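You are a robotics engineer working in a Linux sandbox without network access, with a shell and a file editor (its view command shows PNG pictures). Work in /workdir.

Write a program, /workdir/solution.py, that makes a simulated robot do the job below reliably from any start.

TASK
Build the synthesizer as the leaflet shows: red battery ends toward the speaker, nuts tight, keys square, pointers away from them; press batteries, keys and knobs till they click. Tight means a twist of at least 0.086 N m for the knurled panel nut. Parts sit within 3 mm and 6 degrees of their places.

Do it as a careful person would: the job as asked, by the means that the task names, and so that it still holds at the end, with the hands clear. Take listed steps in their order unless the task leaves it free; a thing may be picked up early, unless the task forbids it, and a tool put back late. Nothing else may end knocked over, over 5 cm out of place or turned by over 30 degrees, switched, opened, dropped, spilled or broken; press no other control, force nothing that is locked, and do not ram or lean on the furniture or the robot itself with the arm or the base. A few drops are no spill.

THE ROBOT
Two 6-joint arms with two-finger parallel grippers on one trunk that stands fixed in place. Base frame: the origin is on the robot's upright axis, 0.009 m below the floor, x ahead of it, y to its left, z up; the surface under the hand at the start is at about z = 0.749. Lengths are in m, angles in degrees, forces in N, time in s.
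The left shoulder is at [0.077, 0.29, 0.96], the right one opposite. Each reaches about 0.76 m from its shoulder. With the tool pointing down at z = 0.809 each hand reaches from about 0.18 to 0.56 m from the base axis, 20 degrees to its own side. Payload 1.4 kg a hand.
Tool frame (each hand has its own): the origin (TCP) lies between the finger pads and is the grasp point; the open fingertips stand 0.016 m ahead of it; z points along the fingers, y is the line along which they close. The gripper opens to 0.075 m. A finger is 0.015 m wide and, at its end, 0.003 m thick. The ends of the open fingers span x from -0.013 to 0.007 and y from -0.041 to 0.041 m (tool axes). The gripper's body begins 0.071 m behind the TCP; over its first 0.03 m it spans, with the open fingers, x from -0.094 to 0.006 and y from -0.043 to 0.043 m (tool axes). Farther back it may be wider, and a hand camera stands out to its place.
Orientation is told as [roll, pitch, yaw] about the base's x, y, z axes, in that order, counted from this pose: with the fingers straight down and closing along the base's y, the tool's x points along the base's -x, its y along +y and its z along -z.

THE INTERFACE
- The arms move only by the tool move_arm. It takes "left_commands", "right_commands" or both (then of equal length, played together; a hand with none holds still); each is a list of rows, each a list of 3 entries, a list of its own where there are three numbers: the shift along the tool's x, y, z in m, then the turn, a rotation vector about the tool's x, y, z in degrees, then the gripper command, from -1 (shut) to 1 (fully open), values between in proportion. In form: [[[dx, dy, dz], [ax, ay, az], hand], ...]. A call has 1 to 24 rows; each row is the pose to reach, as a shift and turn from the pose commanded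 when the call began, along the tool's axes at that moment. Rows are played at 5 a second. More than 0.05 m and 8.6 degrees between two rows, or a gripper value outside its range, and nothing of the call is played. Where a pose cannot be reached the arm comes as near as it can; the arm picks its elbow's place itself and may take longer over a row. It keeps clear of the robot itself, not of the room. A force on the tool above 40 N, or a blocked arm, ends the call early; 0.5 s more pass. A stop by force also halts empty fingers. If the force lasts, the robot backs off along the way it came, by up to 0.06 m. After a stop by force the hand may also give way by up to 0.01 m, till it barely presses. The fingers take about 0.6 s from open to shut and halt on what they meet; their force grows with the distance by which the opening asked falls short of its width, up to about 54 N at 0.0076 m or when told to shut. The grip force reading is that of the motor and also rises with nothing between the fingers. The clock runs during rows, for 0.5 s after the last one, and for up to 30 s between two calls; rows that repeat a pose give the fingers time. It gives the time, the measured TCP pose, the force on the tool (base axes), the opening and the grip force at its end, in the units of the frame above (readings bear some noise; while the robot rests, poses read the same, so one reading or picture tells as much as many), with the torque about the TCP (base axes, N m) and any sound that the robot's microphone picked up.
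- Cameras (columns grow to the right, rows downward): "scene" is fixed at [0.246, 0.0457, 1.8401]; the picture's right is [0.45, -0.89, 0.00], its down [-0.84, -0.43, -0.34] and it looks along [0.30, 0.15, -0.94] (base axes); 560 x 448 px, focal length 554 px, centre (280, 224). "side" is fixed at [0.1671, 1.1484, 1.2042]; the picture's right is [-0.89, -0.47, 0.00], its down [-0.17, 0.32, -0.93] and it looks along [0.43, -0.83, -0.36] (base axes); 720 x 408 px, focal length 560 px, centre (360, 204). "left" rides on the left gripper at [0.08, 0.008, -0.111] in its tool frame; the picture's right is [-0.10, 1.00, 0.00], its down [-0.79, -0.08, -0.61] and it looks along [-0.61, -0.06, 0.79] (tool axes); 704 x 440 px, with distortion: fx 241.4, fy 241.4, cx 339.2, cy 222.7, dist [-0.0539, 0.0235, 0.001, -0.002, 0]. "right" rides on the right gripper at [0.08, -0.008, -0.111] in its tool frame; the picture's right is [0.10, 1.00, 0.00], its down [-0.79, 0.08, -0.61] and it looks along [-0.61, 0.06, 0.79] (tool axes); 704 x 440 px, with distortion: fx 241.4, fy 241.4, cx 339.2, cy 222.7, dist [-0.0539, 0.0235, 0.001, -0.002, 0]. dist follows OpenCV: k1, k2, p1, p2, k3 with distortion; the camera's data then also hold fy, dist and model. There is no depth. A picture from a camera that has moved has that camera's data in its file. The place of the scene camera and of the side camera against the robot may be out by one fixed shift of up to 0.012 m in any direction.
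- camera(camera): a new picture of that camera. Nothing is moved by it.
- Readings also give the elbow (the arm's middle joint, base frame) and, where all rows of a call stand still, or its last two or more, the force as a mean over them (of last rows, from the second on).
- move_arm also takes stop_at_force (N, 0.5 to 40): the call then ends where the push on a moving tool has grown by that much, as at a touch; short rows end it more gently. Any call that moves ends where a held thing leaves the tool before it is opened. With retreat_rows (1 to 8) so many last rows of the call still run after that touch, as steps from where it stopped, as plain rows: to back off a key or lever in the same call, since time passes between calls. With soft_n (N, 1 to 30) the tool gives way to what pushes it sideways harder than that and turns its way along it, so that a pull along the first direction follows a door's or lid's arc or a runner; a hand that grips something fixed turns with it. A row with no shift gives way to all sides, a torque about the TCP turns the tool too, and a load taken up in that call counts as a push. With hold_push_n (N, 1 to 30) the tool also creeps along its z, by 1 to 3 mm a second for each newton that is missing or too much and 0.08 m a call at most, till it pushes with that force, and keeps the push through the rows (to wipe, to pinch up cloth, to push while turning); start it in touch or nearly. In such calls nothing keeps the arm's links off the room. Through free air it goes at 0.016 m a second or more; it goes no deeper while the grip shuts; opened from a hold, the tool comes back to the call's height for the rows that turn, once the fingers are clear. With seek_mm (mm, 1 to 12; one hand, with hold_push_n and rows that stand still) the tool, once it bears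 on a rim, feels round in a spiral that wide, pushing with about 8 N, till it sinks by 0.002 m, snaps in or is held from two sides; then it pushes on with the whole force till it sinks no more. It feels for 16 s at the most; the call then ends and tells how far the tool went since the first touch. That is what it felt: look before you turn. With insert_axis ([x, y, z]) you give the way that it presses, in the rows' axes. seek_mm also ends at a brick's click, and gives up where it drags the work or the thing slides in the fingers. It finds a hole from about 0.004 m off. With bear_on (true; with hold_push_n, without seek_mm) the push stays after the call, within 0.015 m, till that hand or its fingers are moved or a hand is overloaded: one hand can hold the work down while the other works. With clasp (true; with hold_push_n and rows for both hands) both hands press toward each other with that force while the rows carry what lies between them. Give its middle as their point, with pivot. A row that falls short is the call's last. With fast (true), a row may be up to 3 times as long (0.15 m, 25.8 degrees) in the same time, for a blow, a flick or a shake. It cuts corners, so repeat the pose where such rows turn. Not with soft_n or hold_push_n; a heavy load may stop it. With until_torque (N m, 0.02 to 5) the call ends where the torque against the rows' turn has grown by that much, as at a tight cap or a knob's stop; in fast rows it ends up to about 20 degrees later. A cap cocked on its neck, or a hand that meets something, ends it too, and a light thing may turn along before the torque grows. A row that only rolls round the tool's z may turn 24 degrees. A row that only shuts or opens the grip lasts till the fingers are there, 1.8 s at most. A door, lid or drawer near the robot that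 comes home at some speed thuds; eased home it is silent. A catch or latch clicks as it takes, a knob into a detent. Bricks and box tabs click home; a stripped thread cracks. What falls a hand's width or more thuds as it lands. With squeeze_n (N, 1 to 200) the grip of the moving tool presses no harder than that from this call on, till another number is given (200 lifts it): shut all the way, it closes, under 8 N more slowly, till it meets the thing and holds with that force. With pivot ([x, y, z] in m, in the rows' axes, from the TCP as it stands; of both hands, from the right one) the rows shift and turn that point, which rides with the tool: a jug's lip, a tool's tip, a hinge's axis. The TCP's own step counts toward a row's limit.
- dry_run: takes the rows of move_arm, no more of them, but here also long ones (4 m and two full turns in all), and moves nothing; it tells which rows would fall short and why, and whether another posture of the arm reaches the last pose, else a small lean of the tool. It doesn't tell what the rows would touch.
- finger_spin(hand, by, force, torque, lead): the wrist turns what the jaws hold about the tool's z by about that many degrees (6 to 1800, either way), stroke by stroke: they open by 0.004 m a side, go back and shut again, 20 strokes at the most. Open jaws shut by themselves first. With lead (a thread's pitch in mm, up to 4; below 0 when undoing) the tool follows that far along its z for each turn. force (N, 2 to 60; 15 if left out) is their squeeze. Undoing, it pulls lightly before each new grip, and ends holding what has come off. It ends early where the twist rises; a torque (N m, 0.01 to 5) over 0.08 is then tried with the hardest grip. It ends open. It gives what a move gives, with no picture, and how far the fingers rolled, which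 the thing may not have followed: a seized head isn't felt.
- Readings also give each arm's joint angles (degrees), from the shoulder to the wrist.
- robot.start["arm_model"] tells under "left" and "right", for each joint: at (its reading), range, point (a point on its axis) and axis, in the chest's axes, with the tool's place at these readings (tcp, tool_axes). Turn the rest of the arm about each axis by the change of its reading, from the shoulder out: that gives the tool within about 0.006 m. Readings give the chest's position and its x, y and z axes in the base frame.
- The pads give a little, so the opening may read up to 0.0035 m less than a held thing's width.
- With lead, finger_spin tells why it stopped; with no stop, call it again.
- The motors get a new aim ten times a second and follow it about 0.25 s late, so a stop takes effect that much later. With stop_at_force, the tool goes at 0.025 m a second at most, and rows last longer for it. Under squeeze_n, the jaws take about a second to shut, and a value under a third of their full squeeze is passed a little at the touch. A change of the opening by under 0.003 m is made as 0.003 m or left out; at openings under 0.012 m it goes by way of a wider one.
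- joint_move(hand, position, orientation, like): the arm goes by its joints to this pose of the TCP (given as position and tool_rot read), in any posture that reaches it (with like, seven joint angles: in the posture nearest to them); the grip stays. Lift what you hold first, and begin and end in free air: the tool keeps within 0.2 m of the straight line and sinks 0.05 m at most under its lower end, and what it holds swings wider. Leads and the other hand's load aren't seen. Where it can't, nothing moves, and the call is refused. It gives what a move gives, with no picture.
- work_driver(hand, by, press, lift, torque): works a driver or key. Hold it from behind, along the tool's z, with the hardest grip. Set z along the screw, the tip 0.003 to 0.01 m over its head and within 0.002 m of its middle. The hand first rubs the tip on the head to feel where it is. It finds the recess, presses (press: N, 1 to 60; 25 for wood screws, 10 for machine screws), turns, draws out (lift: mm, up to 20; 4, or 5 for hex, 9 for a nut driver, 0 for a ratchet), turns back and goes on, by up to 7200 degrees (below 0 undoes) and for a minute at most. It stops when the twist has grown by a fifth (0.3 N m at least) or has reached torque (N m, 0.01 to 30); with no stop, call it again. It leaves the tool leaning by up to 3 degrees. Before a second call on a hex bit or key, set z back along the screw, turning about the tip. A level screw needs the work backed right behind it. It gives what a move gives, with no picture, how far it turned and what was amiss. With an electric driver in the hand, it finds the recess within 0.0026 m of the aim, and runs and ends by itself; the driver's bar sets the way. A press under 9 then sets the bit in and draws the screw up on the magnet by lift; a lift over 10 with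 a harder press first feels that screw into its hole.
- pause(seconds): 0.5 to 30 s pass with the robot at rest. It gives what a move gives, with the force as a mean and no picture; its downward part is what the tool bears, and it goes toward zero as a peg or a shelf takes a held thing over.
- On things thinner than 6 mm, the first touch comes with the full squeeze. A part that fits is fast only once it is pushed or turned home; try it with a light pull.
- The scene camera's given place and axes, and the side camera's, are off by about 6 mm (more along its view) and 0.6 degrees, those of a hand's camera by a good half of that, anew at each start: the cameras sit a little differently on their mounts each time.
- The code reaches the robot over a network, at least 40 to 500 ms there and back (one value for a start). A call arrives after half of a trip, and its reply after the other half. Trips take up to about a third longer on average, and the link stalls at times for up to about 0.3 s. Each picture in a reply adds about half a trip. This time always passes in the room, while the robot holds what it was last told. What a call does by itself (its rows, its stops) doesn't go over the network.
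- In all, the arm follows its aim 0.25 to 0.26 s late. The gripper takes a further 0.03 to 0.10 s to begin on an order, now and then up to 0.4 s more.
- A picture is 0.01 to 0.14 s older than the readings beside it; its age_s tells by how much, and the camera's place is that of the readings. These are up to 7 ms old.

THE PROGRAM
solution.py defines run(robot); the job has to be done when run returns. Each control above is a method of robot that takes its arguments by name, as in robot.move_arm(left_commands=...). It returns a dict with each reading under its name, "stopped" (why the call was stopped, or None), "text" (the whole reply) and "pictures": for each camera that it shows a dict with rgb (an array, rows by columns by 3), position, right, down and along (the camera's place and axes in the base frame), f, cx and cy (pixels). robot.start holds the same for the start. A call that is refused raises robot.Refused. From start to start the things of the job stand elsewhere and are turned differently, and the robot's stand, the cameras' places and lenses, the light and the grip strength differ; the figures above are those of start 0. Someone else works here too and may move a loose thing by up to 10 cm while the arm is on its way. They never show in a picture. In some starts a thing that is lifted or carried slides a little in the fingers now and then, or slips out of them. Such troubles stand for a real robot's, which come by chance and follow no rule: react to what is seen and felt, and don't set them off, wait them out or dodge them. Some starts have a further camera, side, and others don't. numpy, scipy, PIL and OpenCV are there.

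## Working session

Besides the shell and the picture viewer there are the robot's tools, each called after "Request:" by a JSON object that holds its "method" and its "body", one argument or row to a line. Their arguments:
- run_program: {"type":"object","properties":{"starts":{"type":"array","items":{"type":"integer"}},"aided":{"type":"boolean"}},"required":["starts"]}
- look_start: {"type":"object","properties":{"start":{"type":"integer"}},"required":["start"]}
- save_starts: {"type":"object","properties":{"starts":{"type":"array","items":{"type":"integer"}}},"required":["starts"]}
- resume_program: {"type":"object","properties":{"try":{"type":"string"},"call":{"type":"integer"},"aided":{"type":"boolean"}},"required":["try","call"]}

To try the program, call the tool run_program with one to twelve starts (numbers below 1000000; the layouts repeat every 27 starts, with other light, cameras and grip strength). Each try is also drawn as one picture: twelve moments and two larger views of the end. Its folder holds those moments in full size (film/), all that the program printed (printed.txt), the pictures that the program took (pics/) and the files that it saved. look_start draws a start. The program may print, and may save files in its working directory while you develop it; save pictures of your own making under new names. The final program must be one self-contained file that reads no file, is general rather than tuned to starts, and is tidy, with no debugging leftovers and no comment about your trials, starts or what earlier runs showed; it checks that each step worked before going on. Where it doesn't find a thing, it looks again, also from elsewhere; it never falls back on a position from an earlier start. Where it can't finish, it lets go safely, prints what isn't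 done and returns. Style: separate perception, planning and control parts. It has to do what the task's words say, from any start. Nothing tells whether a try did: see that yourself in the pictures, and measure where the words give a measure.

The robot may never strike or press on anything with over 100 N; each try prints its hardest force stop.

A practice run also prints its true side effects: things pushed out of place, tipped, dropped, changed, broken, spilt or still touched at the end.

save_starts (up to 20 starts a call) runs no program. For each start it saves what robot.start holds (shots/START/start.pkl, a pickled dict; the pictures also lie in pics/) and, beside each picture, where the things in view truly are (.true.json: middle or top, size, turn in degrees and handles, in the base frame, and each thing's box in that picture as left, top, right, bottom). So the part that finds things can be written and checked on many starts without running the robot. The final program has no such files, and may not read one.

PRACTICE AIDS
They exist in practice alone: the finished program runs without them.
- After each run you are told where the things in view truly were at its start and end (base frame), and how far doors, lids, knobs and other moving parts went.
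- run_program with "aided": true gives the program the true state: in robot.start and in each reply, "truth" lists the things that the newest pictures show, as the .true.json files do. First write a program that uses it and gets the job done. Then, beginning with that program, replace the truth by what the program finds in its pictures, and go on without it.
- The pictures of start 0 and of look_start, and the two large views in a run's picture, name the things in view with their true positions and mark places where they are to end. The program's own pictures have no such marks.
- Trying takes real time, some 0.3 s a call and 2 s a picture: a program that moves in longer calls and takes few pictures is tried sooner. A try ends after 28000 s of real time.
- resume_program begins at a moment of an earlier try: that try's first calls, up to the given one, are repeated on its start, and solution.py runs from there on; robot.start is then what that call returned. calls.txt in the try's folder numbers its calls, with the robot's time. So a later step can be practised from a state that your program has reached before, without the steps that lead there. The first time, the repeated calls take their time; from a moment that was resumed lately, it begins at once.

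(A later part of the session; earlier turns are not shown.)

```bash
cd /workdir && cat parts/e_find.py; cat tools/zoom.py; cat tools/ins.py
```

```text
# =============================================================================
# Perception 3: finding things whose place is not known
# =============================================================================

SEARCHED = np.array([[140, -540], [880, 880]])
ON_FLOOR = ((3, 3, 0.4), (0.3, 0.3, 12))
PROPPED = ((3, 3, 3), (10, 10, 12))
AROUND = 9 * np.array([[0, 0, 1], [1, 0, 1], [-1, 0, 1], [0, 1, 1], [0, -1, 1]])
RESTS = {"board": (14, doubt((10, 10, 7), (7, 5, 3))), "panel": (14, doubt((10, 10, 7), (6, 2, 3)))}

# How a kind stands out from above: weights of log red, green and blue, length, width, height.
Look = namedtuple("Look", "tint length width height")
DARK = (-0.33, -0.33, -0.33)
LOOKS = {
    "tray": [Look((-1, 0, 0.3), 264, 250, 8)],
    "plinth": [Look((0, -0.6, -0.4), 262, 82, 14)],
    "board": [Look((-1, 1, 0), 252, 58, 20)],
    "panel": [Look(DARK, 252, 60, 20)],
    "speaker": [Look(DARK, 33, 33, 22)],
    "battery": [Look((-1, 1, 0), 38, 15, 12)],
    "red knob": [Look((1, -1, 0), 20, 20, 12)],
    "yellow knob": [Look((0.3, 0.7, -1), 20, 20, 12)],
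    "green knob": [Look((-0.7, 1, -0.3), 20, 20, 12)],
    "blue knob": [Look((-0.7, -0.3, 1), 20, 20, 12)],
    "key": [Look((-0.3, 0, 1.3), 20, 20, 14)],
    "nut": [Look(DARK, 6, 6, 21), Look(DARK, 6, 6, 13), Look((-2, 0, 2), 16, 16, 10), Look(DARK, 16, 16, 12),
            Look((0, 0, 1), 16, 16, 16)]}


def slopes_from_above(views, tint, height, cell):
    """The direction in which a tint grows sharply, on a level grid, averaged over views; and the grid's corner."""
    eyes = np.array([camera[:2, 3] for _, camera in views])
    low, high = np.maximum(eyes.min(0) - 430, SEARCHED[0]), np.minimum(eyes.max(0) + 430, SEARCHED[1])
    x, y = np.meshgrid(*(np.arange(a + 1.5 * cell, b, 4 * cell) for a, b in zip(low, high)), indexing="ij")
    total, count = 0, 0.05
    for picture, camera in views:
        points = carry(inv(camera), np.dstack([x, y, np.full(x.shape, height)]))
        weight = cv2.erode(picture.shows(points) * ((camera[Z, 3] - height) / norm(points, axis=2)) ** 4,
                           cv2.getStructuringElement(cv2.MORPH_CROSS, (3, 3)))
        weight, pixels = (cv2.resize(a.astype(np.float32), None, fx=4, fy=4) for a in (weight, picture.project(points)))
        value = cv2.GaussianBlur(picture.sample(pixels, picture.log_blur(1.0) @ np.float32(tint)), (0, 0), 0.8)
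        along_x, along_y = np.gradient(value)
        total = total + np.array([along_x, along_y]) * (weight / (cv2.magnitude(along_x, along_y) + 0.05))
        count = count + weight
    return total / count, low


def candidates(views, look, table, most):
    """The places on the table that stand out with this look on all four sides, as (merit, pose), best first."""
    cell = 4 if look.length > 100 else 1.5
    slopes, corner = slopes_from_above(views, look.tint, table[Z, 3] + look.height, cell)
    rows, columns = slopes.shape[1:]
    half = np.array([look.length, look.width]) / 2 / cell
    border = int(norm(half)) + 2
    slopes = np.pad(slopes, ((0, 0), (border, border), (border, border)))
    best, best_yaw = np.zeros((2, rows, columns), np.float32)
    for yaw in [0] if look.length == look.width else range(-90, 90, 3 if look.length > 100 else 15):
        sides = []
        for quarter in range(4):
            out, along = turn(Z, yaw + 90 * quarter)[:2, :2].T.astype(np.float32)
            inward = cv2.dilate(-out[X] * slopes[X] - out[Y] * slopes[Y], np.ones((3, 3) if half[0] > 3 else (1, 1)))
            marks = np.linspace(-0.85, 0.85, 7) if look.length > 100 else np.linspace(-0.4, 0.4, 3)
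            offsets = np.rint(border + out * half[quarter % 2] + np.outer(marks, along) * half[1 - quarter % 2])
            sides.append(sum(inward[i:i + rows, j:j + columns] for i, j in offsets.astype(int)) / len(marks))
        merit = np.sqrt(np.sqrt(np.prod(np.maximum(sides, 0.02), 0)))
        best_yaw[merit > best] = yaw
        best = np.maximum(best, merit)
    peaks = np.argwhere((best >= cv2.dilate(best, np.ones((13, 13)))) & (best > 0.08))
    peaks = sorted(map(tuple, peaks), key=lambda peak: -best[peak])[:most]
    return [(best[peak], table @ shift(*corner + np.multiply(peak, cell)) @ turn(Z, best_yaw[peak])) for peak in peaks]


def clearness(view, points):
    """Grows with the share of the points that a view shows, and with their nearness."""
    points = carry(inv(view.camera), points)
    return (view.picture.shows(points) / np.sqrt(norm(points, axis=1))).mean()


def nearest_views(views, point):
    """The three nearest of the views that show a point with its surroundings."""
    views = [view for view in views if view.picture.shows(carry(inv(view.camera), point + AROUND)).all()]
    return sorted(views, key=lambda view: norm(view.camera[:3, 3] - point))[:3]


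def resting_ways(kind):
    """The ways in which a small part may rest: orientation, deviations, and how much less likely it is."""
    headings, halves = turn(Z, np.arange(0, 360, 45)), turn(Z, np.arange(0, 180, 30))
    upright = turn(Z, [0, 30, 60] if kind == "key" else [0])
    if kind == "battery":
        ways = [(combine(turn(Z, [0, 180]), shift(6)), PROPPED, 0)]
    elif kind == "speaker":
        ways = [(upright, ON_FLOOR, 0), (upright, PROPPED, 0.03), (combine(headings, turn(Y, 45)), PROPPED, 0.03),
                (combine(headings, turn(Y, 90)), ON_FLOOR, 0.1), (combine(turn(Y, 180)), ON_FLOOR, 0.15)]
    else:
        ways = [(upright, ON_FLOOR, 0), (combine(headings if kind == "nut" else halves, turn(Y, 90)), ON_FLOOR, 0.04),
                (combine(headings, turn(Y, 35), turn(Z, [0, 45] if kind == "key" else 0)), PROPPED, 0.06)]
        ways += [(combine(turn(Y, 180)), ON_FLOOR, 0.1)] * (kind == "nut")
    return [(rest, deviations, handicap) for rests, deviations, handicap in ways for rest in rests]


Sighting = namedtuple("Sighting", "score place spread")


class Finder:
    """Tries shapes at the candidate places and keeps what fits the pictures best."""
    LEAST, SURE = 0.33, 0.45

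    def __init__(self, scene):
        self.scene = scene
        self.mistaken = []

    def long_thing(self, body, shots, rise=0):
        """Finds a tray, the plinth, the board or the panel, even before the arms' errors are known."""
        scene = self.scene
        body.parent = None
        views = [scene.recall(shot) for shot in shots]
        groups = [[index] for index in range(len(shots))]
        groups += [[index for index, shot in enumerate(shots) if shot.side == side] for side in SHOULDERS]
        height, spread = RESTS.get(body.kind, (0, doubt((12, 12, 0), (0, 0, 3))))
        rivals = [tray.pose[:3, 3] for tray in scene.trays if tray.parent and body.kind == "tray"]
        trials = []
        for group in filter(None, groups):
            found = candidates([views[index] for index in group], LOOKS[body.kind][0], shift(z=rise) @ scene.table.pose, 4)
            for merit, place in found:
                marks = carry(place @ shift(z=height), body.shape.centres)
                nearest = sorted(group, key=lambda index: -clearness(views[index], marks))[:3]
                trials += [(merit, shots[index], inv(scene.table.pose) @ place) for index in nearest
                           if all(norm(place[:3, 3] - rival) > 200 for rival in rivals)]
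        best = (0.5, None, None)
        for count, (_, shot, place) in enumerate(sorted(trials, key=lambda trial: -trial[0])):
            if count >= 8 and best[0] > 0.66:
                break
            scene.recall(shot)
            for local in combine(place, shift(z=height), turn(Z, [0, 90, -90] if body.kind == "tray" else [0, 180])):
                if body.kind != "tray" or local[X, X] > 0.7:
                    fit = scene.measure(shot, body.put(scene.table, local, spread))
                    best = max(best, (fit.score - 0.6 * max(0.45 - fit.share, 0), shot, local), key=lambda trial: trial[0])
        body.parent = None
        if best[1]:
            scene.recall(best[1])
            scene.track(best[1], body.put(scene.table, best[2], spread))
        return bool(best[1])

    def examine(self, part, shape, views, place, spread):
        """Fits one guess to each of the views in turn."""
        scores, slack = [], doubt(0.8, 0.2)
        for picture, camera in views:
            expected, others = inv(camera) @ place, self.scene.placed(camera, part)
            fit = locate(picture, shape, others, expected, spread + slack)
            scores.append(fit.score * min(fit.share / 0.5, 1) * min(likeness(picture, shape, fit.view, others) + 0.3, 1))
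            if part.kind == "nut":
                scores[-1] += 0.3 * sum(self.bores([View(picture, np.eye(4))], fit.view, part))
            if np.mean(scores) < 0.15:
                break
            if fit.score > 0.25:
                gain = spread @ inv(np.eye(6) + fit.information @ (spread + slack))
                place = moved(place, gain @ (fit.information @ twist_between(expected, fit.view) + fit.pull))
                spread = spread - gain @ fit.information @ spread
        return Sighting(sum(scores) / max(len(views), 1), place, (spread + spread.T) / 2)

    def identify(self, part, views, spot):
        """How well a small part fits near a spot, resting in the likeliest way."""
        views = nearest_views(views, spot[:3, 3])
        shape = Shape(part.shape.solids[:1]) if part.kind == "knob" else part.shape
        floors = self.scene.floor(spot[:3, 3] + 1.7 * AROUND, part)
        uneven = np.ptp(floors) > 2
        best = Sighting(0, spot, None)
        for rest, deviations, handicap in resting_ways(part.kind):
            if deviations is PROPPED and not uneven and part.shape.radius < 15:
                continue
            for floor in (floors.min(), floors.max()) if uneven and deviations is ON_FLOOR else [floors.min()]:
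                place = spot @ rest
                place[Z, 3] = floor - carry(rest, shape.points)[:, Z].min()
                trial = self.examine(part, shape, views, place, doubt(*deviations, place))
                sunk = 6 - self.scene.gaps(trial.place[None, :3, 3], 6, part)[0]
                best = max(best, trial._replace(score=trial.score - handicap - 0.1 * sunk), key=lambda sighting: sighting.score)
        return best._replace(place=self.oriented(part, views, best.place))

    def oriented(self, part, views, place):
        """Settles what the outline leaves open: which end has the bore, and where the pointer is."""
        if part.kind == "battery":
            return aligned(shift(*place[:3, 3]) @ turn(Z, heading(place[:3, X])), place[:3, X] * [1, 1, 0], place[:3, X])
        if part.kind in ("key", "knob") and -np.diff(self.bores(views, place, part))[0] > 0.6 * place[Z, Z]:
            place = place @ turn(X, 180)
        if part.kind == "knob":
            channel = 1 if part.name == "red knob" else 0
            stripe = sum(weight * np.log(colours[..., channel] + 20).mean(0)
                         for weight, colours in self.circles(views, place, (3.5, 5, 6.5), 8.1))
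            place = place @ turn(Z, 5 * np.argmax(stripe * (-1 if part.name == "yellow knob" else 1)))
            place = self.examine(part, part.shape, views, place, doubt(0.3, (0.3, 0.3, 6))).place
        return place

    @staticmethod
    def circles(views, place, radii, height):
        """For each view of a part's top face: how squarely it is seen, and its colours along circles."""
        points = np.multiply.outer(radii, turn(Z, np.arange(0, 360, 5))[:, :3, Y]) + height * UP
        for picture, camera in views:
            facing = unit(carry(inv(place), camera[:3, 3])[0] - height * UP)[Z]
            if facing > 0.2:
                yield facing, picture.sample(picture.project(carry(inv(camera) @ place, points)))

    def bores(self, views, place, part):
        """For a part's top and its bottom: above zero if the middle is dark, below zero if it is plain."""
        radii, height = (1.4, 4.3 if part.kind == "nut" else 6), part.shape.points[:, Z].max()
        return [sum(weight * np.clip(np.diff(np.log(np.median(colours.max(2), axis=1) + 10))[0] - 0.3, -0.3, 0.6)
                    for weight, colours in self.circles(views, end, radii, height))
                for end in (place, place @ turn(X, 180))]

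    def sightings(self, part, views, count, near, rise):
        """Tries a small part at the spots that look most like it, lying that high above the table."""
        scene, found = self.scene, []
        spots = sum((candidates(views, look, shift(z=rise) @ scene.table.pose, 100) for look in LOOKS[part.name]), [])
        if near is not None:
            spots.append((0.6, shift(*near[:2], rise) @ scene.table.pose))
        if not spots:
            return found
        centres = np.array([spot[:3, 3] for _, spot in spots])
        heights = np.max([scene.floor(centres + offset) for offset in AROUND], 0) - centres[:, Z]
        merits = np.array([merit for merit, _ in spots]) - 0.3 * (abs(heights) > TRAY_HEIGHT + 2)
        merits[scene.occupied(centres, 10)] = 0
        if near is not None:
            merits -= np.minimum(norm((centres - near)[:, :2], axis=1) / 600, 0.2)
        merits -= 0.12 * np.minimum(sum(norm((centres - wrong)[:, :2], axis=1) < 12 for wrong in self.mistaken), 2)
        while len(found) < count + 8 and merits.max() > 0.15:
            best = merits.argmax()
            sighting = self.identify(part, views, spots[best][1])
            found.append(sighting._replace(score=sighting.score + 0.4 * (merits[best] - 0.55)))
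            merits[norm(centres - centres[best], axis=1) < (8 if sighting.score > self.SURE else 4)] = 0
            if len(found) > count + len(LOOKS[part.name]) and sum(each.score > self.SURE for each in found) >= count:
                break
        return found

    def confirm(self, part, views, guess):
        """How well a part fits where it is expected; that counts for more than a fit elsewhere."""
        views = nearest_views(views, guess[:3, 3])
        score, place, spread = self.examine(part, part.shape, views, guess, doubt(1.5, (3, 3, 6), guess))
        return Sighting(1.2 * score, self.oriented(part, views, place) if part.kind == "knob" else place, spread)

    def neighbours(self, part, views):
        """Brings up to date where the small parts around a part lie."""
        scene = self.scene
        for other in scene.known(part):
            was, gap = other.local, part.shape.distance(carry(inv(part.pose), other.pose[:3, 3]), 50)[0]
            if other.kind not in LONG_KINDS and other.parent is scene.table and gap < 50:
                score, place, _ = self.confirm(other, views, other.pose)
                if score > self.SURE:
                    other.local = inv(scene.table.pose) @ place
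                elif nearest_views(views, place[:3, 3]) and not self.small_parts([other], views):
                    other.put(scene.table, was, doubt(*ON_FLOOR, was))

    def small_parts(self, parts, views, guesses=()):
        """Finds parts that are all alike; guesses are poses at which the first of them is expected."""
        scene, part, missing = self.scene, parts[0], list(parts)
        near = part.pose[:3, 3] if part.parent else None
        for each in parts:
            each.parent = None
        found = self.sightings(part, views, len(parts), near, 0)
        found += [self.confirm(part, views, guess) for guess in guesses]
        if sum(sighting.score > self.SURE for sighting in found) < len(parts):
            top = scene.layers()[0]
            rise = top.shape.solids[0].points[:, Z].max() + top.local[Z, 3] - 4
            # The bare stems there look much like nuts.
            found += [sighting._replace(score=sighting.score - 0.2 * (part.kind == "nut"))
                      for sighting in self.sightings(part, views, 1, near, rise)]
        for score, place, spread in sorted(found, key=lambda sighting: -sighting.score):
            if missing and score > self.LEAST and not scene.occupied(place[:3, 3], 13):
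                spread = spread + doubt((2, 2, 0.3), (0.3, 0.3, 3), place)
                missing.pop(0).put(scene.table, inv(scene.table.pose) @ place, spread)
        return not missing
exec(open('/workdir/tools/st.py').read().split("if __name__")[0])
ims=[];L=[]
for a in sys.argv[1:]:
    if 'start' in a: r=Run(a); continue
    sh=r.at(int(a)); r.sc.recall(sh); ims.append(draw(r.sc,sh,3)[270:720,810:1260]); L.append(a)
mont(ims,'/tmp/a.png',4,1,L)
# ins.py RUN name n ... : repeats the inspection whose last shot is n
exec(open('/workdir/tools/st.py').read().split("if __name__")[0])
rows=[];L=[]
for a in sys.argv[1:]:
    if 'start' in a: r=Run(a); continue
    if not a.isdigit(): name=a.replace('_',' '); continue
    n=int(a); ns=[k for k in r.S if k<=n][-3:]; r.at([k for k in r.S if k>n][0]); sc=r.sc; S=[r.shot(k) for k in ns]
    aim=carry(S[1].picture.reported,[0,-70,190])[0]
    part=min([b for b in sc.parts if b.name==name],key=lambda b:norm(b.pose[:3,3]-aim))
    Lk=Lookout(None,sc,Planner(sc)); V=Lk.views(S); t0=time.time()
    F=sorted(Lk.finder.sightings(part,V,1,part.pose[:3,3],0 if part.pose[2,3]-sc.table.pose[2,3]<40 else 51),key=lambda s:-s.score)[:2]
    print(a,[f'{s.score:.2f}@{s.place[:3,3].round()} t{lean(s.place):.0f} b{np.round(Lk.finder.bores(V,s.place,part),2)}' for s in F],f'{time.time()-t0:.1f}s')
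    rows.append(np.vstack([chips(sc,V,part.shape,F[0].place,size=130,mm=17,without=part,dots=d) for d in (0,1)])); L.append(a)
mont(rows,'/tmp/a.png',4,1,L)
```

```bash
cd /workdir && cat parts/b_shapes.py; ls runs/026_start75 | head -30; sed -n 80,130p runs/026_start75/calls.txt | cut -c1-120
```

```text
# =============================================================================
# Shapes: the kit, the trays and the gripper as sets of convex solids
# =============================================================================

COLOURS = {
    "wood": (120, 78, 60), "black": (45, 45, 48), "white": (235, 235, 230), "red": (200, 58, 50),
    "yellow": (215, 190, 45), "green": (65, 145, 76), "blue": (55, 90, 185), "teal": (72, 168, 133),
    "slate": (60, 60, 66), "pale": (190, 190, 185), "pine": (225, 200, 160), "felt": (119, 115, 112),
    "rubber": (20, 20, 20), None: (np.nan,) * 3}


class Solid:
    """The convex hull of points. Its silhouette shows in pictures, with creases also its sharp edges."""

    def __init__(self, points, colour=None, creases=False, weight=1.0):
        self.points = np.array(points, float)
        self.colour = colour
        hull = ConvexHull(self.points)
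        planes = hull.equations
        self.planes = planes[np.unique(planes.round(3) + 0.0, axis=0, return_index=True)[1]]
        pairs = np.c_[np.repeat(np.arange(len(planes)), 3), hull.neighbors.ravel()]
        corners = np.stack([np.roll(hull.simplices, k, 1) for k in (-1, -2)], -1).reshape(-1, 2)
        cosine = planes[pairs, :3].prod(1).sum(1)
        keep = (pairs[:, 0] < pairs[:, 1]) & (cosine < 0.9999) & (weight > 0)
        if np.ptp(self.points[:, Z]) < 0.4:
            keep &= (planes[pairs, Z] > 0.99).any(1)
            creases = True
        self.edges, self.sides = self.points[corners[keep]], planes[pairs[keep]]
        self.sharp = (cosine[keep] < 0.6) & creases
        self.weights = np.full(keep.sum(), weight)

    def hit(self, eye, rays):
        """How many ray lengths from the eye each ray enters; inf where it misses."""
        slope = rays @ self.planes[:, :3].T + 1e-12
        reach = -(self.planes[:, :3] @ eye + self.planes[:, 3]) / slope
        enter = np.where(slope < 0, reach, -np.inf).max(1)
        leave = np.where(slope > 0, reach, np.inf).min(1)
        return np.where((enter > 0) & (enter < leave), enter, np.inf)


def in_bounds(points, cloud, margin):
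    return ((points > cloud.min(0) - margin) & (points < cloud.max(0) + margin)).all(1)


class Shape:
    def __init__(self, solids):
        self.solids = solids
        self.points, self.edges, self.sides, self.sharp, self.weights = (
            np.concatenate([getattr(solid, field) for solid in solids])
            for field in ("points", "edges", "sides", "sharp", "weights"))
        self.centres = np.array([solid.points.mean(0) for solid in solids])
        self.radii = np.array([norm(s.points - c, axis=1).max() for s, c in zip(solids, self.centres)])
        self.radius = norm(self.points, axis=1).max()

    def cast(self, eye, rays, depth, colour):
        """Enters into depth and colour where this shape is the nearest that the rays meet."""
        towards = self.centres - eye
        near = (towards @ unit(rays).T) ** 2 > ((towards ** 2).sum(1) - self.radii ** 2)[:, None]
        for index in np.flatnonzero(near.any(1)):
            which = np.flatnonzero(near[index])
            reach = self.solids[index].hit(eye, rays[which])
            nearer = reach < depth[which]
            depth[which[nearer]] = reach[nearer]
            colour[which[nearer]] = COLOURS[self.solids[index].colour]

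    def distance(self, points, most):
        """About how far each point lies outside the shape, up to most; below zero inside it."""
        result = np.full(len(points), float(most))
        near = np.flatnonzero(in_bounds(points, self.points, most))
        nearby = points[near]
        for solid in self.solids if len(near) else []:
            which = near[in_bounds(nearby, solid.points, most)]
            result[which] = np.minimum(result[which], (points[which] @ solid.planes[:, :3].T + solid.planes[:, 3]).max(1))
        return result


def block(x, y, length, width, bottom, top, colour=None, bevel=0.0, **style):
    half = np.array([length, width, top - bottom]) / 2
    corners = np.array(list(itertools.product((-1, 1), repeat=3)))
    points = np.vstack([corners * (half - bevel * (1 - axis)) for axis in np.eye(3)])
    return Solid(points + [x, y, (top + bottom) / 2], colour, **style)


def lathe(x, y, profile, colour=None, facets=20, **style):
    """An upright round solid from (radius, height) pairs."""
    circle = turn(Z, np.arange(facets) * 360 / facets)[:, :3, X] * 1.008
    return Solid(np.vstack([circle * radius + [x, y, z] for radius, z in profile]), colour, **style)


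def drum(x, y, radius, bottom, top, colour=None, **style):
    return lathe(x, y, [(radius, bottom), (radius, top)], colour, **style)


STUDS = (-118, 118)
HOLDERS = (-70, -8)
SPEAKER_RING = 68
KEY_PLACES = [(x, -14) for x in (-80, -40, 0, 40, 80)]
KNOB_PLACES = {"red": (-60, 13), "yellow": (-20, 13), "green": (20, 13), "blue": (60, 13)}
TRAY_HEIGHT = 8

# Where the parts belong in the plinth's frame, in the leaflet's order.
SEATS = [*shift(HOLDERS, 0, 28.7), shift(SPEAKER_RING, 0, 28.2), shift(z=42.3), shift(z=51.7), *shift(STUDS, 0, 61.2),
         *(shift(x, y, 63.2) for x, y in [*KNOB_PLACES.values(), *KEY_PLACES])]
SYMMETRIES = {"battery": turn(X, range(-30, 31, 10)), "speaker": turn(Z, range(0, 360, 15)),
              "nut": turn(Z, range(0, 360, 15)), "key": turn(Z, range(0, 360, 90))}
# Heights over a seat: at which a part touches nothing yet, and below which it has entered.
CLEAR_OF_SEAT = {"battery": 16, "speaker": 12, "board": 28, "panel": 20, "nut": 16, "knob": 17, "key": 15}
SUNK_IN = {"battery": 6.3, "speaker": 3, "board": 5, "panel": 5.5, "nut": 6.5, "knob": 5.5, "key": 3.5}
LONG_KINDS = ("tray", "plinth", "board", "panel")
CLICKING = ("battery", "knob", "key")
ON_STEMS = ("nut", "knob", "key")
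NUT_PITCH, NUT_TRAVEL, NUT_TWIST, STROKE = 0.7, 5, 0.15, 94


def plinth_shape():
    solids = [block(0, 0, 260, 79.5, 0.5, 18, "wood", bevel=2, weight=0.5),
              drum(SPEAKER_RING, 0, 14.9, 18, 22.3, "black"), drum(SPEAKER_RING, 0, 12.4, 22.3, 22.35, weight=0.3)]
    for x in STUDS:
        solids += [drum(x, 0, 5.4, 18, 41.5, facets=6), lathe(x, 0, [(2.35, 41.5), (2.35, 64.3), (1.3, 65.3)])]
    for x in HOLDERS:
        solids += [block(x, -25, 55.6, 14.5, 18, 18.1, "white"), block(x - 19.2, -25, 9.4, 2.4, 18, 18.2, "black"),
                   block(x + 19.2, -25, 9.4, 2.4, 18, 18.2, "red"), block(x + 19.2, -25, 2.4, 9.4, 18, 18.2, "red"),
                   block(x, 0, 55.6, 16.8, 18, 20.4, "black")]
        solids += [block(x + along, y, 5.8, 2.7, 18, 29.3, "black") for along in (-17, 17) for y in (-9.1, 9.1)]
        solids += [block(x + along, 0, 2.5, 9.3, 18, 32.3) for along in (-27.6, 27.6)]
    return Shape(solids)


def board_shape():
    solids = [block(0, 0, 252, 58, 0, 1.8, "green", weight=0.6)]
    for x in STUDS:
        solids += [drum(x, 0, 5.9, 1.8, 9.3, creases=True), drum(x, 0, 2.8, 9.3, 9.35)]
    for x, y in KEY_PLACES:
        solids += [block(x, y, 13.6, 13.6, 1.8, 9, "black"), lathe(x, y, [(3, 9), (3, 21.9), (1.5, 23.4)], "pale")]
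    for x, y in KNOB_PLACES.values():
        solids += [block(x, y, 12.5, 12.5, 1.8, 8.8, "blue"), lathe(x, y, [(2.9, 8.8), (2.9, 22.7), (1.5, 24.1)])]
    return Shape(solids)


def panel_shape():
    solids = [block(0, 0, 251.9, 57.9, 0, 3, "slate", weight=0.6)]
    solids += [drum(x, 0, 2.75, 3, 3.05) for x in STUDS] + [drum(x, y, 4.2, 3, 3.05) for x, y in KEY_PLACES]
    for colour, (x, y) in KNOB_PLACES.items():
        solids += [drum(x, y, 12.7, 3, 3.03, colour), drum(x, y, 9.7, 3, 3.06, "slate"), drum(x, y, 4.2, 3, 3.1)]
    return Shape(solids)


def battery_shape():
    """It lies along x, the red end ahead."""
    standing = [drum(0, 0, 7.1, -25, 12.3, "teal"), lathe(0, 0, [(7.1, 12.3), (7.1, 22.8), (6, 23.8)], "red")]
    return Shape([Solid(carry(turn(Y, 90), solid.points), solid.colour) for solid in standing])


def speaker_shape():
    return Shape([drum(0, 0, 11, -10, 1), drum(0, 0, 20, 1, 10), drum(0, 0, 17.5, 10, 10.05, "black")])


def nut_shape():
    """The knurled head, the collar under it and both ends of the bore."""
    return Shape([drum(0, 0, 8.25, -2.4, 6.3, creases=True), drum(0, 0, 5, -6.5, -2.4), drum(0, 0, 2.5, -6.55, -6.1),
                  drum(0, 0, 5, 6.3, 6.32, "pale", weight=0), drum(0, 0, 2.5, 6.3, 6.35, "black", weight=2.5)])


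def key_shape():
    corners = [drum(x, y, 1.85, -4.4, 6.6, facets=12).points for x in (-7.1, 7.1) for y in (-7.1, 7.1)]
    return Shape([Solid(np.vstack(corners), "white", creases=True), drum(0, 0, 5, -6.5, -4.4, "white", weight=0)])


def knob_shape(colour):
    """The body, and on it the pointer along y."""
    return Shape([lathe(0, 0, [(8.7, -8), (8.15, 7.9)], colour, creases=True),
                  block(0, 4, 2.65, 8.2, 8, 8.15, "black" if colour == "yellow" else "white", weight=2)])


def tray_shape(side):
    """Its felt floor and the wooden rests for the parts."""
    floor, pine = TRAY_HEIGHT, {"colour": "pine", "weight": 0.5}
    solids = [block(0, 0, 273, 260.5, 0, floor, creases=True, weight=0.3),
              block(0, 0, 264, 251, floor, floor + 0.05, "felt", weight=0.3)]
    if side == "right":
        return Shape(solids + [block(93.6, y, 48, 6.7, floor, 18, **pine) for y in (-100.7, 100.7)])
    solids += [block(49, y, 41, 7.2, floor, 18, **pine) for y in (-75.5, 75.5)]
    solids += [drum(-60.2, -90.5, 16.8, floor, 11.7, **pine), drum(-60.2, -90.5, 11.7, 11.7, 11.75, weight=0.5)]
    for y in (78.7, -7.1):
        solids += [block(-85.1, y, 11, 44, floor, 10.8, **pine)]
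        solids += [block(-85.1 + a, y + b, 3, 6, floor, 18.3, **pine) for a in (-9, 9) for b in (-17, 17)]
    return Shape(solids)


# A finger from tip to root: z, front x, back x, inner y and outer y from the pad's plane.
FINGER = np.array([[14, 5.6, -5, 0, 2.7], [-12, 5.3, -27.8, 0.5, 7.5],
                   [-51.4, 5.9, -65, 3.9, 23.1], [-66, 5.7, -65, 2.8, 23.6]])
FINGERTIP = 14.5


@functools.cache
def finger_shape(opening):
    def section(index, sign):
        z, front, back, inner, outer = FINGER[index]
        return [(x, sign * (opening / 2 + y), z)
                for x, y in ((front, inner), (back, inner), (front, outer), (back, 0.7 * outer))]
    solids = [Solid(section(k, sign) + section(k + 1, sign), "rubber", weight=k < 2)
              for sign in (-1, 1) for k in range(3)]
    return Shape(solids + [block(-44, 0, 100, 100, -95, -64, "rubber", weight=0),
                           drum(-44, 0, 35, -260, -95, "rubber", facets=8, weight=0)])


def hand_points(openings):
    """Points all over the gripper and its camera for each opening, and the room that each point should keep."""
    heights = np.array([FINGERTIP, 12, 9, 5, 0, -6, -13, -21, -30, -40, -50])
    front, back, inner, outer = (np.interp(-heights, -FINGER[:, 0], column) for column in FINGER.T[1:])
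    edges = ((front, inner), (back, inner), (front, outer), (back, 0.7 * outer), ((front + back) / 2, 0.9 * outer))
    finger = np.vstack([np.c_[x, y, heights] for x, y in edges]) + np.multiply.outer(openings, [[0, 0.5, 0]])
    rest = np.array([*itertools.product((-110, -95, -80), np.linspace(-43, 43, 6), [-71]), (55, 0, -118),
                     *itertools.product((-62, -40, -17, 6), (-43, 43), [-71]),
                     *itertools.product((74, 88, 102), (-20, -7, 7, 20), [-108])])
    points = np.concatenate([finger, finger * [1, -1, 1], np.broadcast_to(rest, finger.shape[:-2] + rest.shape)], -2)
    return points, 0.055 * (FINGERTIP - points[..., Z])
calls.txt
film
film.png
log.txt
pics
printed.txt
replies.pkl
solution.py
states.pkl
80 156.9 s camera
81 160.8 s move_arm
82 164.2 s move_arm
83 167.6 s move_arm
84 169.6 s move_arm
85 170.8 s move_arm
86 173.3 s move_arm
87 174.7 s move_arm
88 175.9 s move_arm
89 176.9 s move_arm
90 178.2 s move_arm
91 179.0 s joint_move
92 181.8 s move_arm
93 181.9 s camera
94 185.0 s move_arm
95 185.1 s camera
96 188.2 s move_arm
97 188.3 s camera
98 194.1 s move_arm
99 194.2 s camera
100 198.2 s move_arm
101 201.8 s move_arm
102 201.9 s camera
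103 205.8 s move_arm
104 209.2 s move_arm
105 210.6 s move_arm
106 211.8 s move_arm
107 216.2 s move_arm
108 216.3 s camera
109 220.5 s move_arm
110 223.9 s move_arm
111 227.3 s move_arm
112 227.4 s camera
113 232.8 s move_arm
114 238.2 s move_arm
115 243.6 s move_arm
116 249.1 s move_arm
117 253.1 s move_arm
118 254.3 s move_arm
119 255.5 s move_arm
120 256.7 s move_arm
121 258.5 s move_arm
122 259.7 s move_arm
123 260.9 s move_arm
124 261.0 s camera
125 265.6 s move_arm
126 265.7 s camera
127 269.6 s move_arm
128 274.0 s move_arm
129 275.4 s move_arm
130 276.6 s move_arm
```

```bash
cd /workdir && cat tools/st.py; python tools/st.py 026_start75 93 95 97 112 124 150
```

```text
exec(open('/workdir/tools/replay.py').read())
import shutil,types
def snap(sc):
    names={id(b):i for i,b in enumerate(sc.belief.members)}
    return [sc.belief.covariance.copy()]+[(names.get(id(b.parent)),b.local.copy()) if hasattr(b,'local') else (b.errors.copy(),b.reading,b.opening) for b in sc.belief.members]
def rebuild(run):
    """replays the run's own solution and stores the state before each picture"""
    os.makedirs('/tmp/rp',exist_ok=True); G={}; exec(open(f'/workdir/runs/{run}/solution.py').read(),G); R=Fake(run); f=open(f'/workdir/runs/{run}/states.pkl','wb'); o=G['Scene'].shot
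    def shot(s,side,d): pickle.dump((R.n,snap(s)),f); return o(s,side,d)
    G['Scene'].shot=shot; os.chdir('/tmp/rp')
    try: G['main'](R)
    except End: pass
    os.chdir('/workdir'); f.close()
class Run:
    def __init__(s,run):
        s.start,s.R=records(run); p=f'/workdir/runs/{run}/states.pkl'
        if not os.path.exists(p): rebuild(run)
        f=open(p,'rb'); s.S={}
        try:
            while 1: n,x=pickle.load(f); s.S[n]=x
        except Exception: pass
        s.sc=Scene(s.start)
    def shot(s,n):
        side=s.R[n-1][1]['camera']; sh=s.sc.shot(side,decode(s.R[n-1][2])['pictures'][side]); i=s.sc.belief.members.index(s.sc.arms[side])
        sh=sh._replace(opening=s.S[n][i+1][2]); s.sc.mask_gripper(sh); return sh
    def at(s,n):
        sc=s.sc; S=s.S[n]; M=sc.belief.members
        for b,x in zip(M,S[1:]):
            if len(x)==2: b.parent=None if x[0] is None else M[x[0]]; b.local=x[1].copy()
            else: b.read(x[1],x[2]); b.errors=x[0].copy(); b.correct(np.zeros(12))
        sc.belief.covariance=S[0].astype(float); sc.readings=[r[2] for r in s.R[:n] if r[0]!='camera'][-1]
        return s.shot(n)
    def truth(s,n): return s.R[n-1][2].get('truth')
if __name__=='__main__':
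    ims=[];L=[]
    for a in sys.argv[1:]:
        if 'start' in a: r=Run(a); continue
        a=str(min(r.S,key=lambda k:abs(k-int(a)))); sh=r.at(int(a)); ims.append(draw(r.sc,sh,1.3)[:400]); L.append(a)
    mont(ims,'/tmp/a.png',2,1,L)
```

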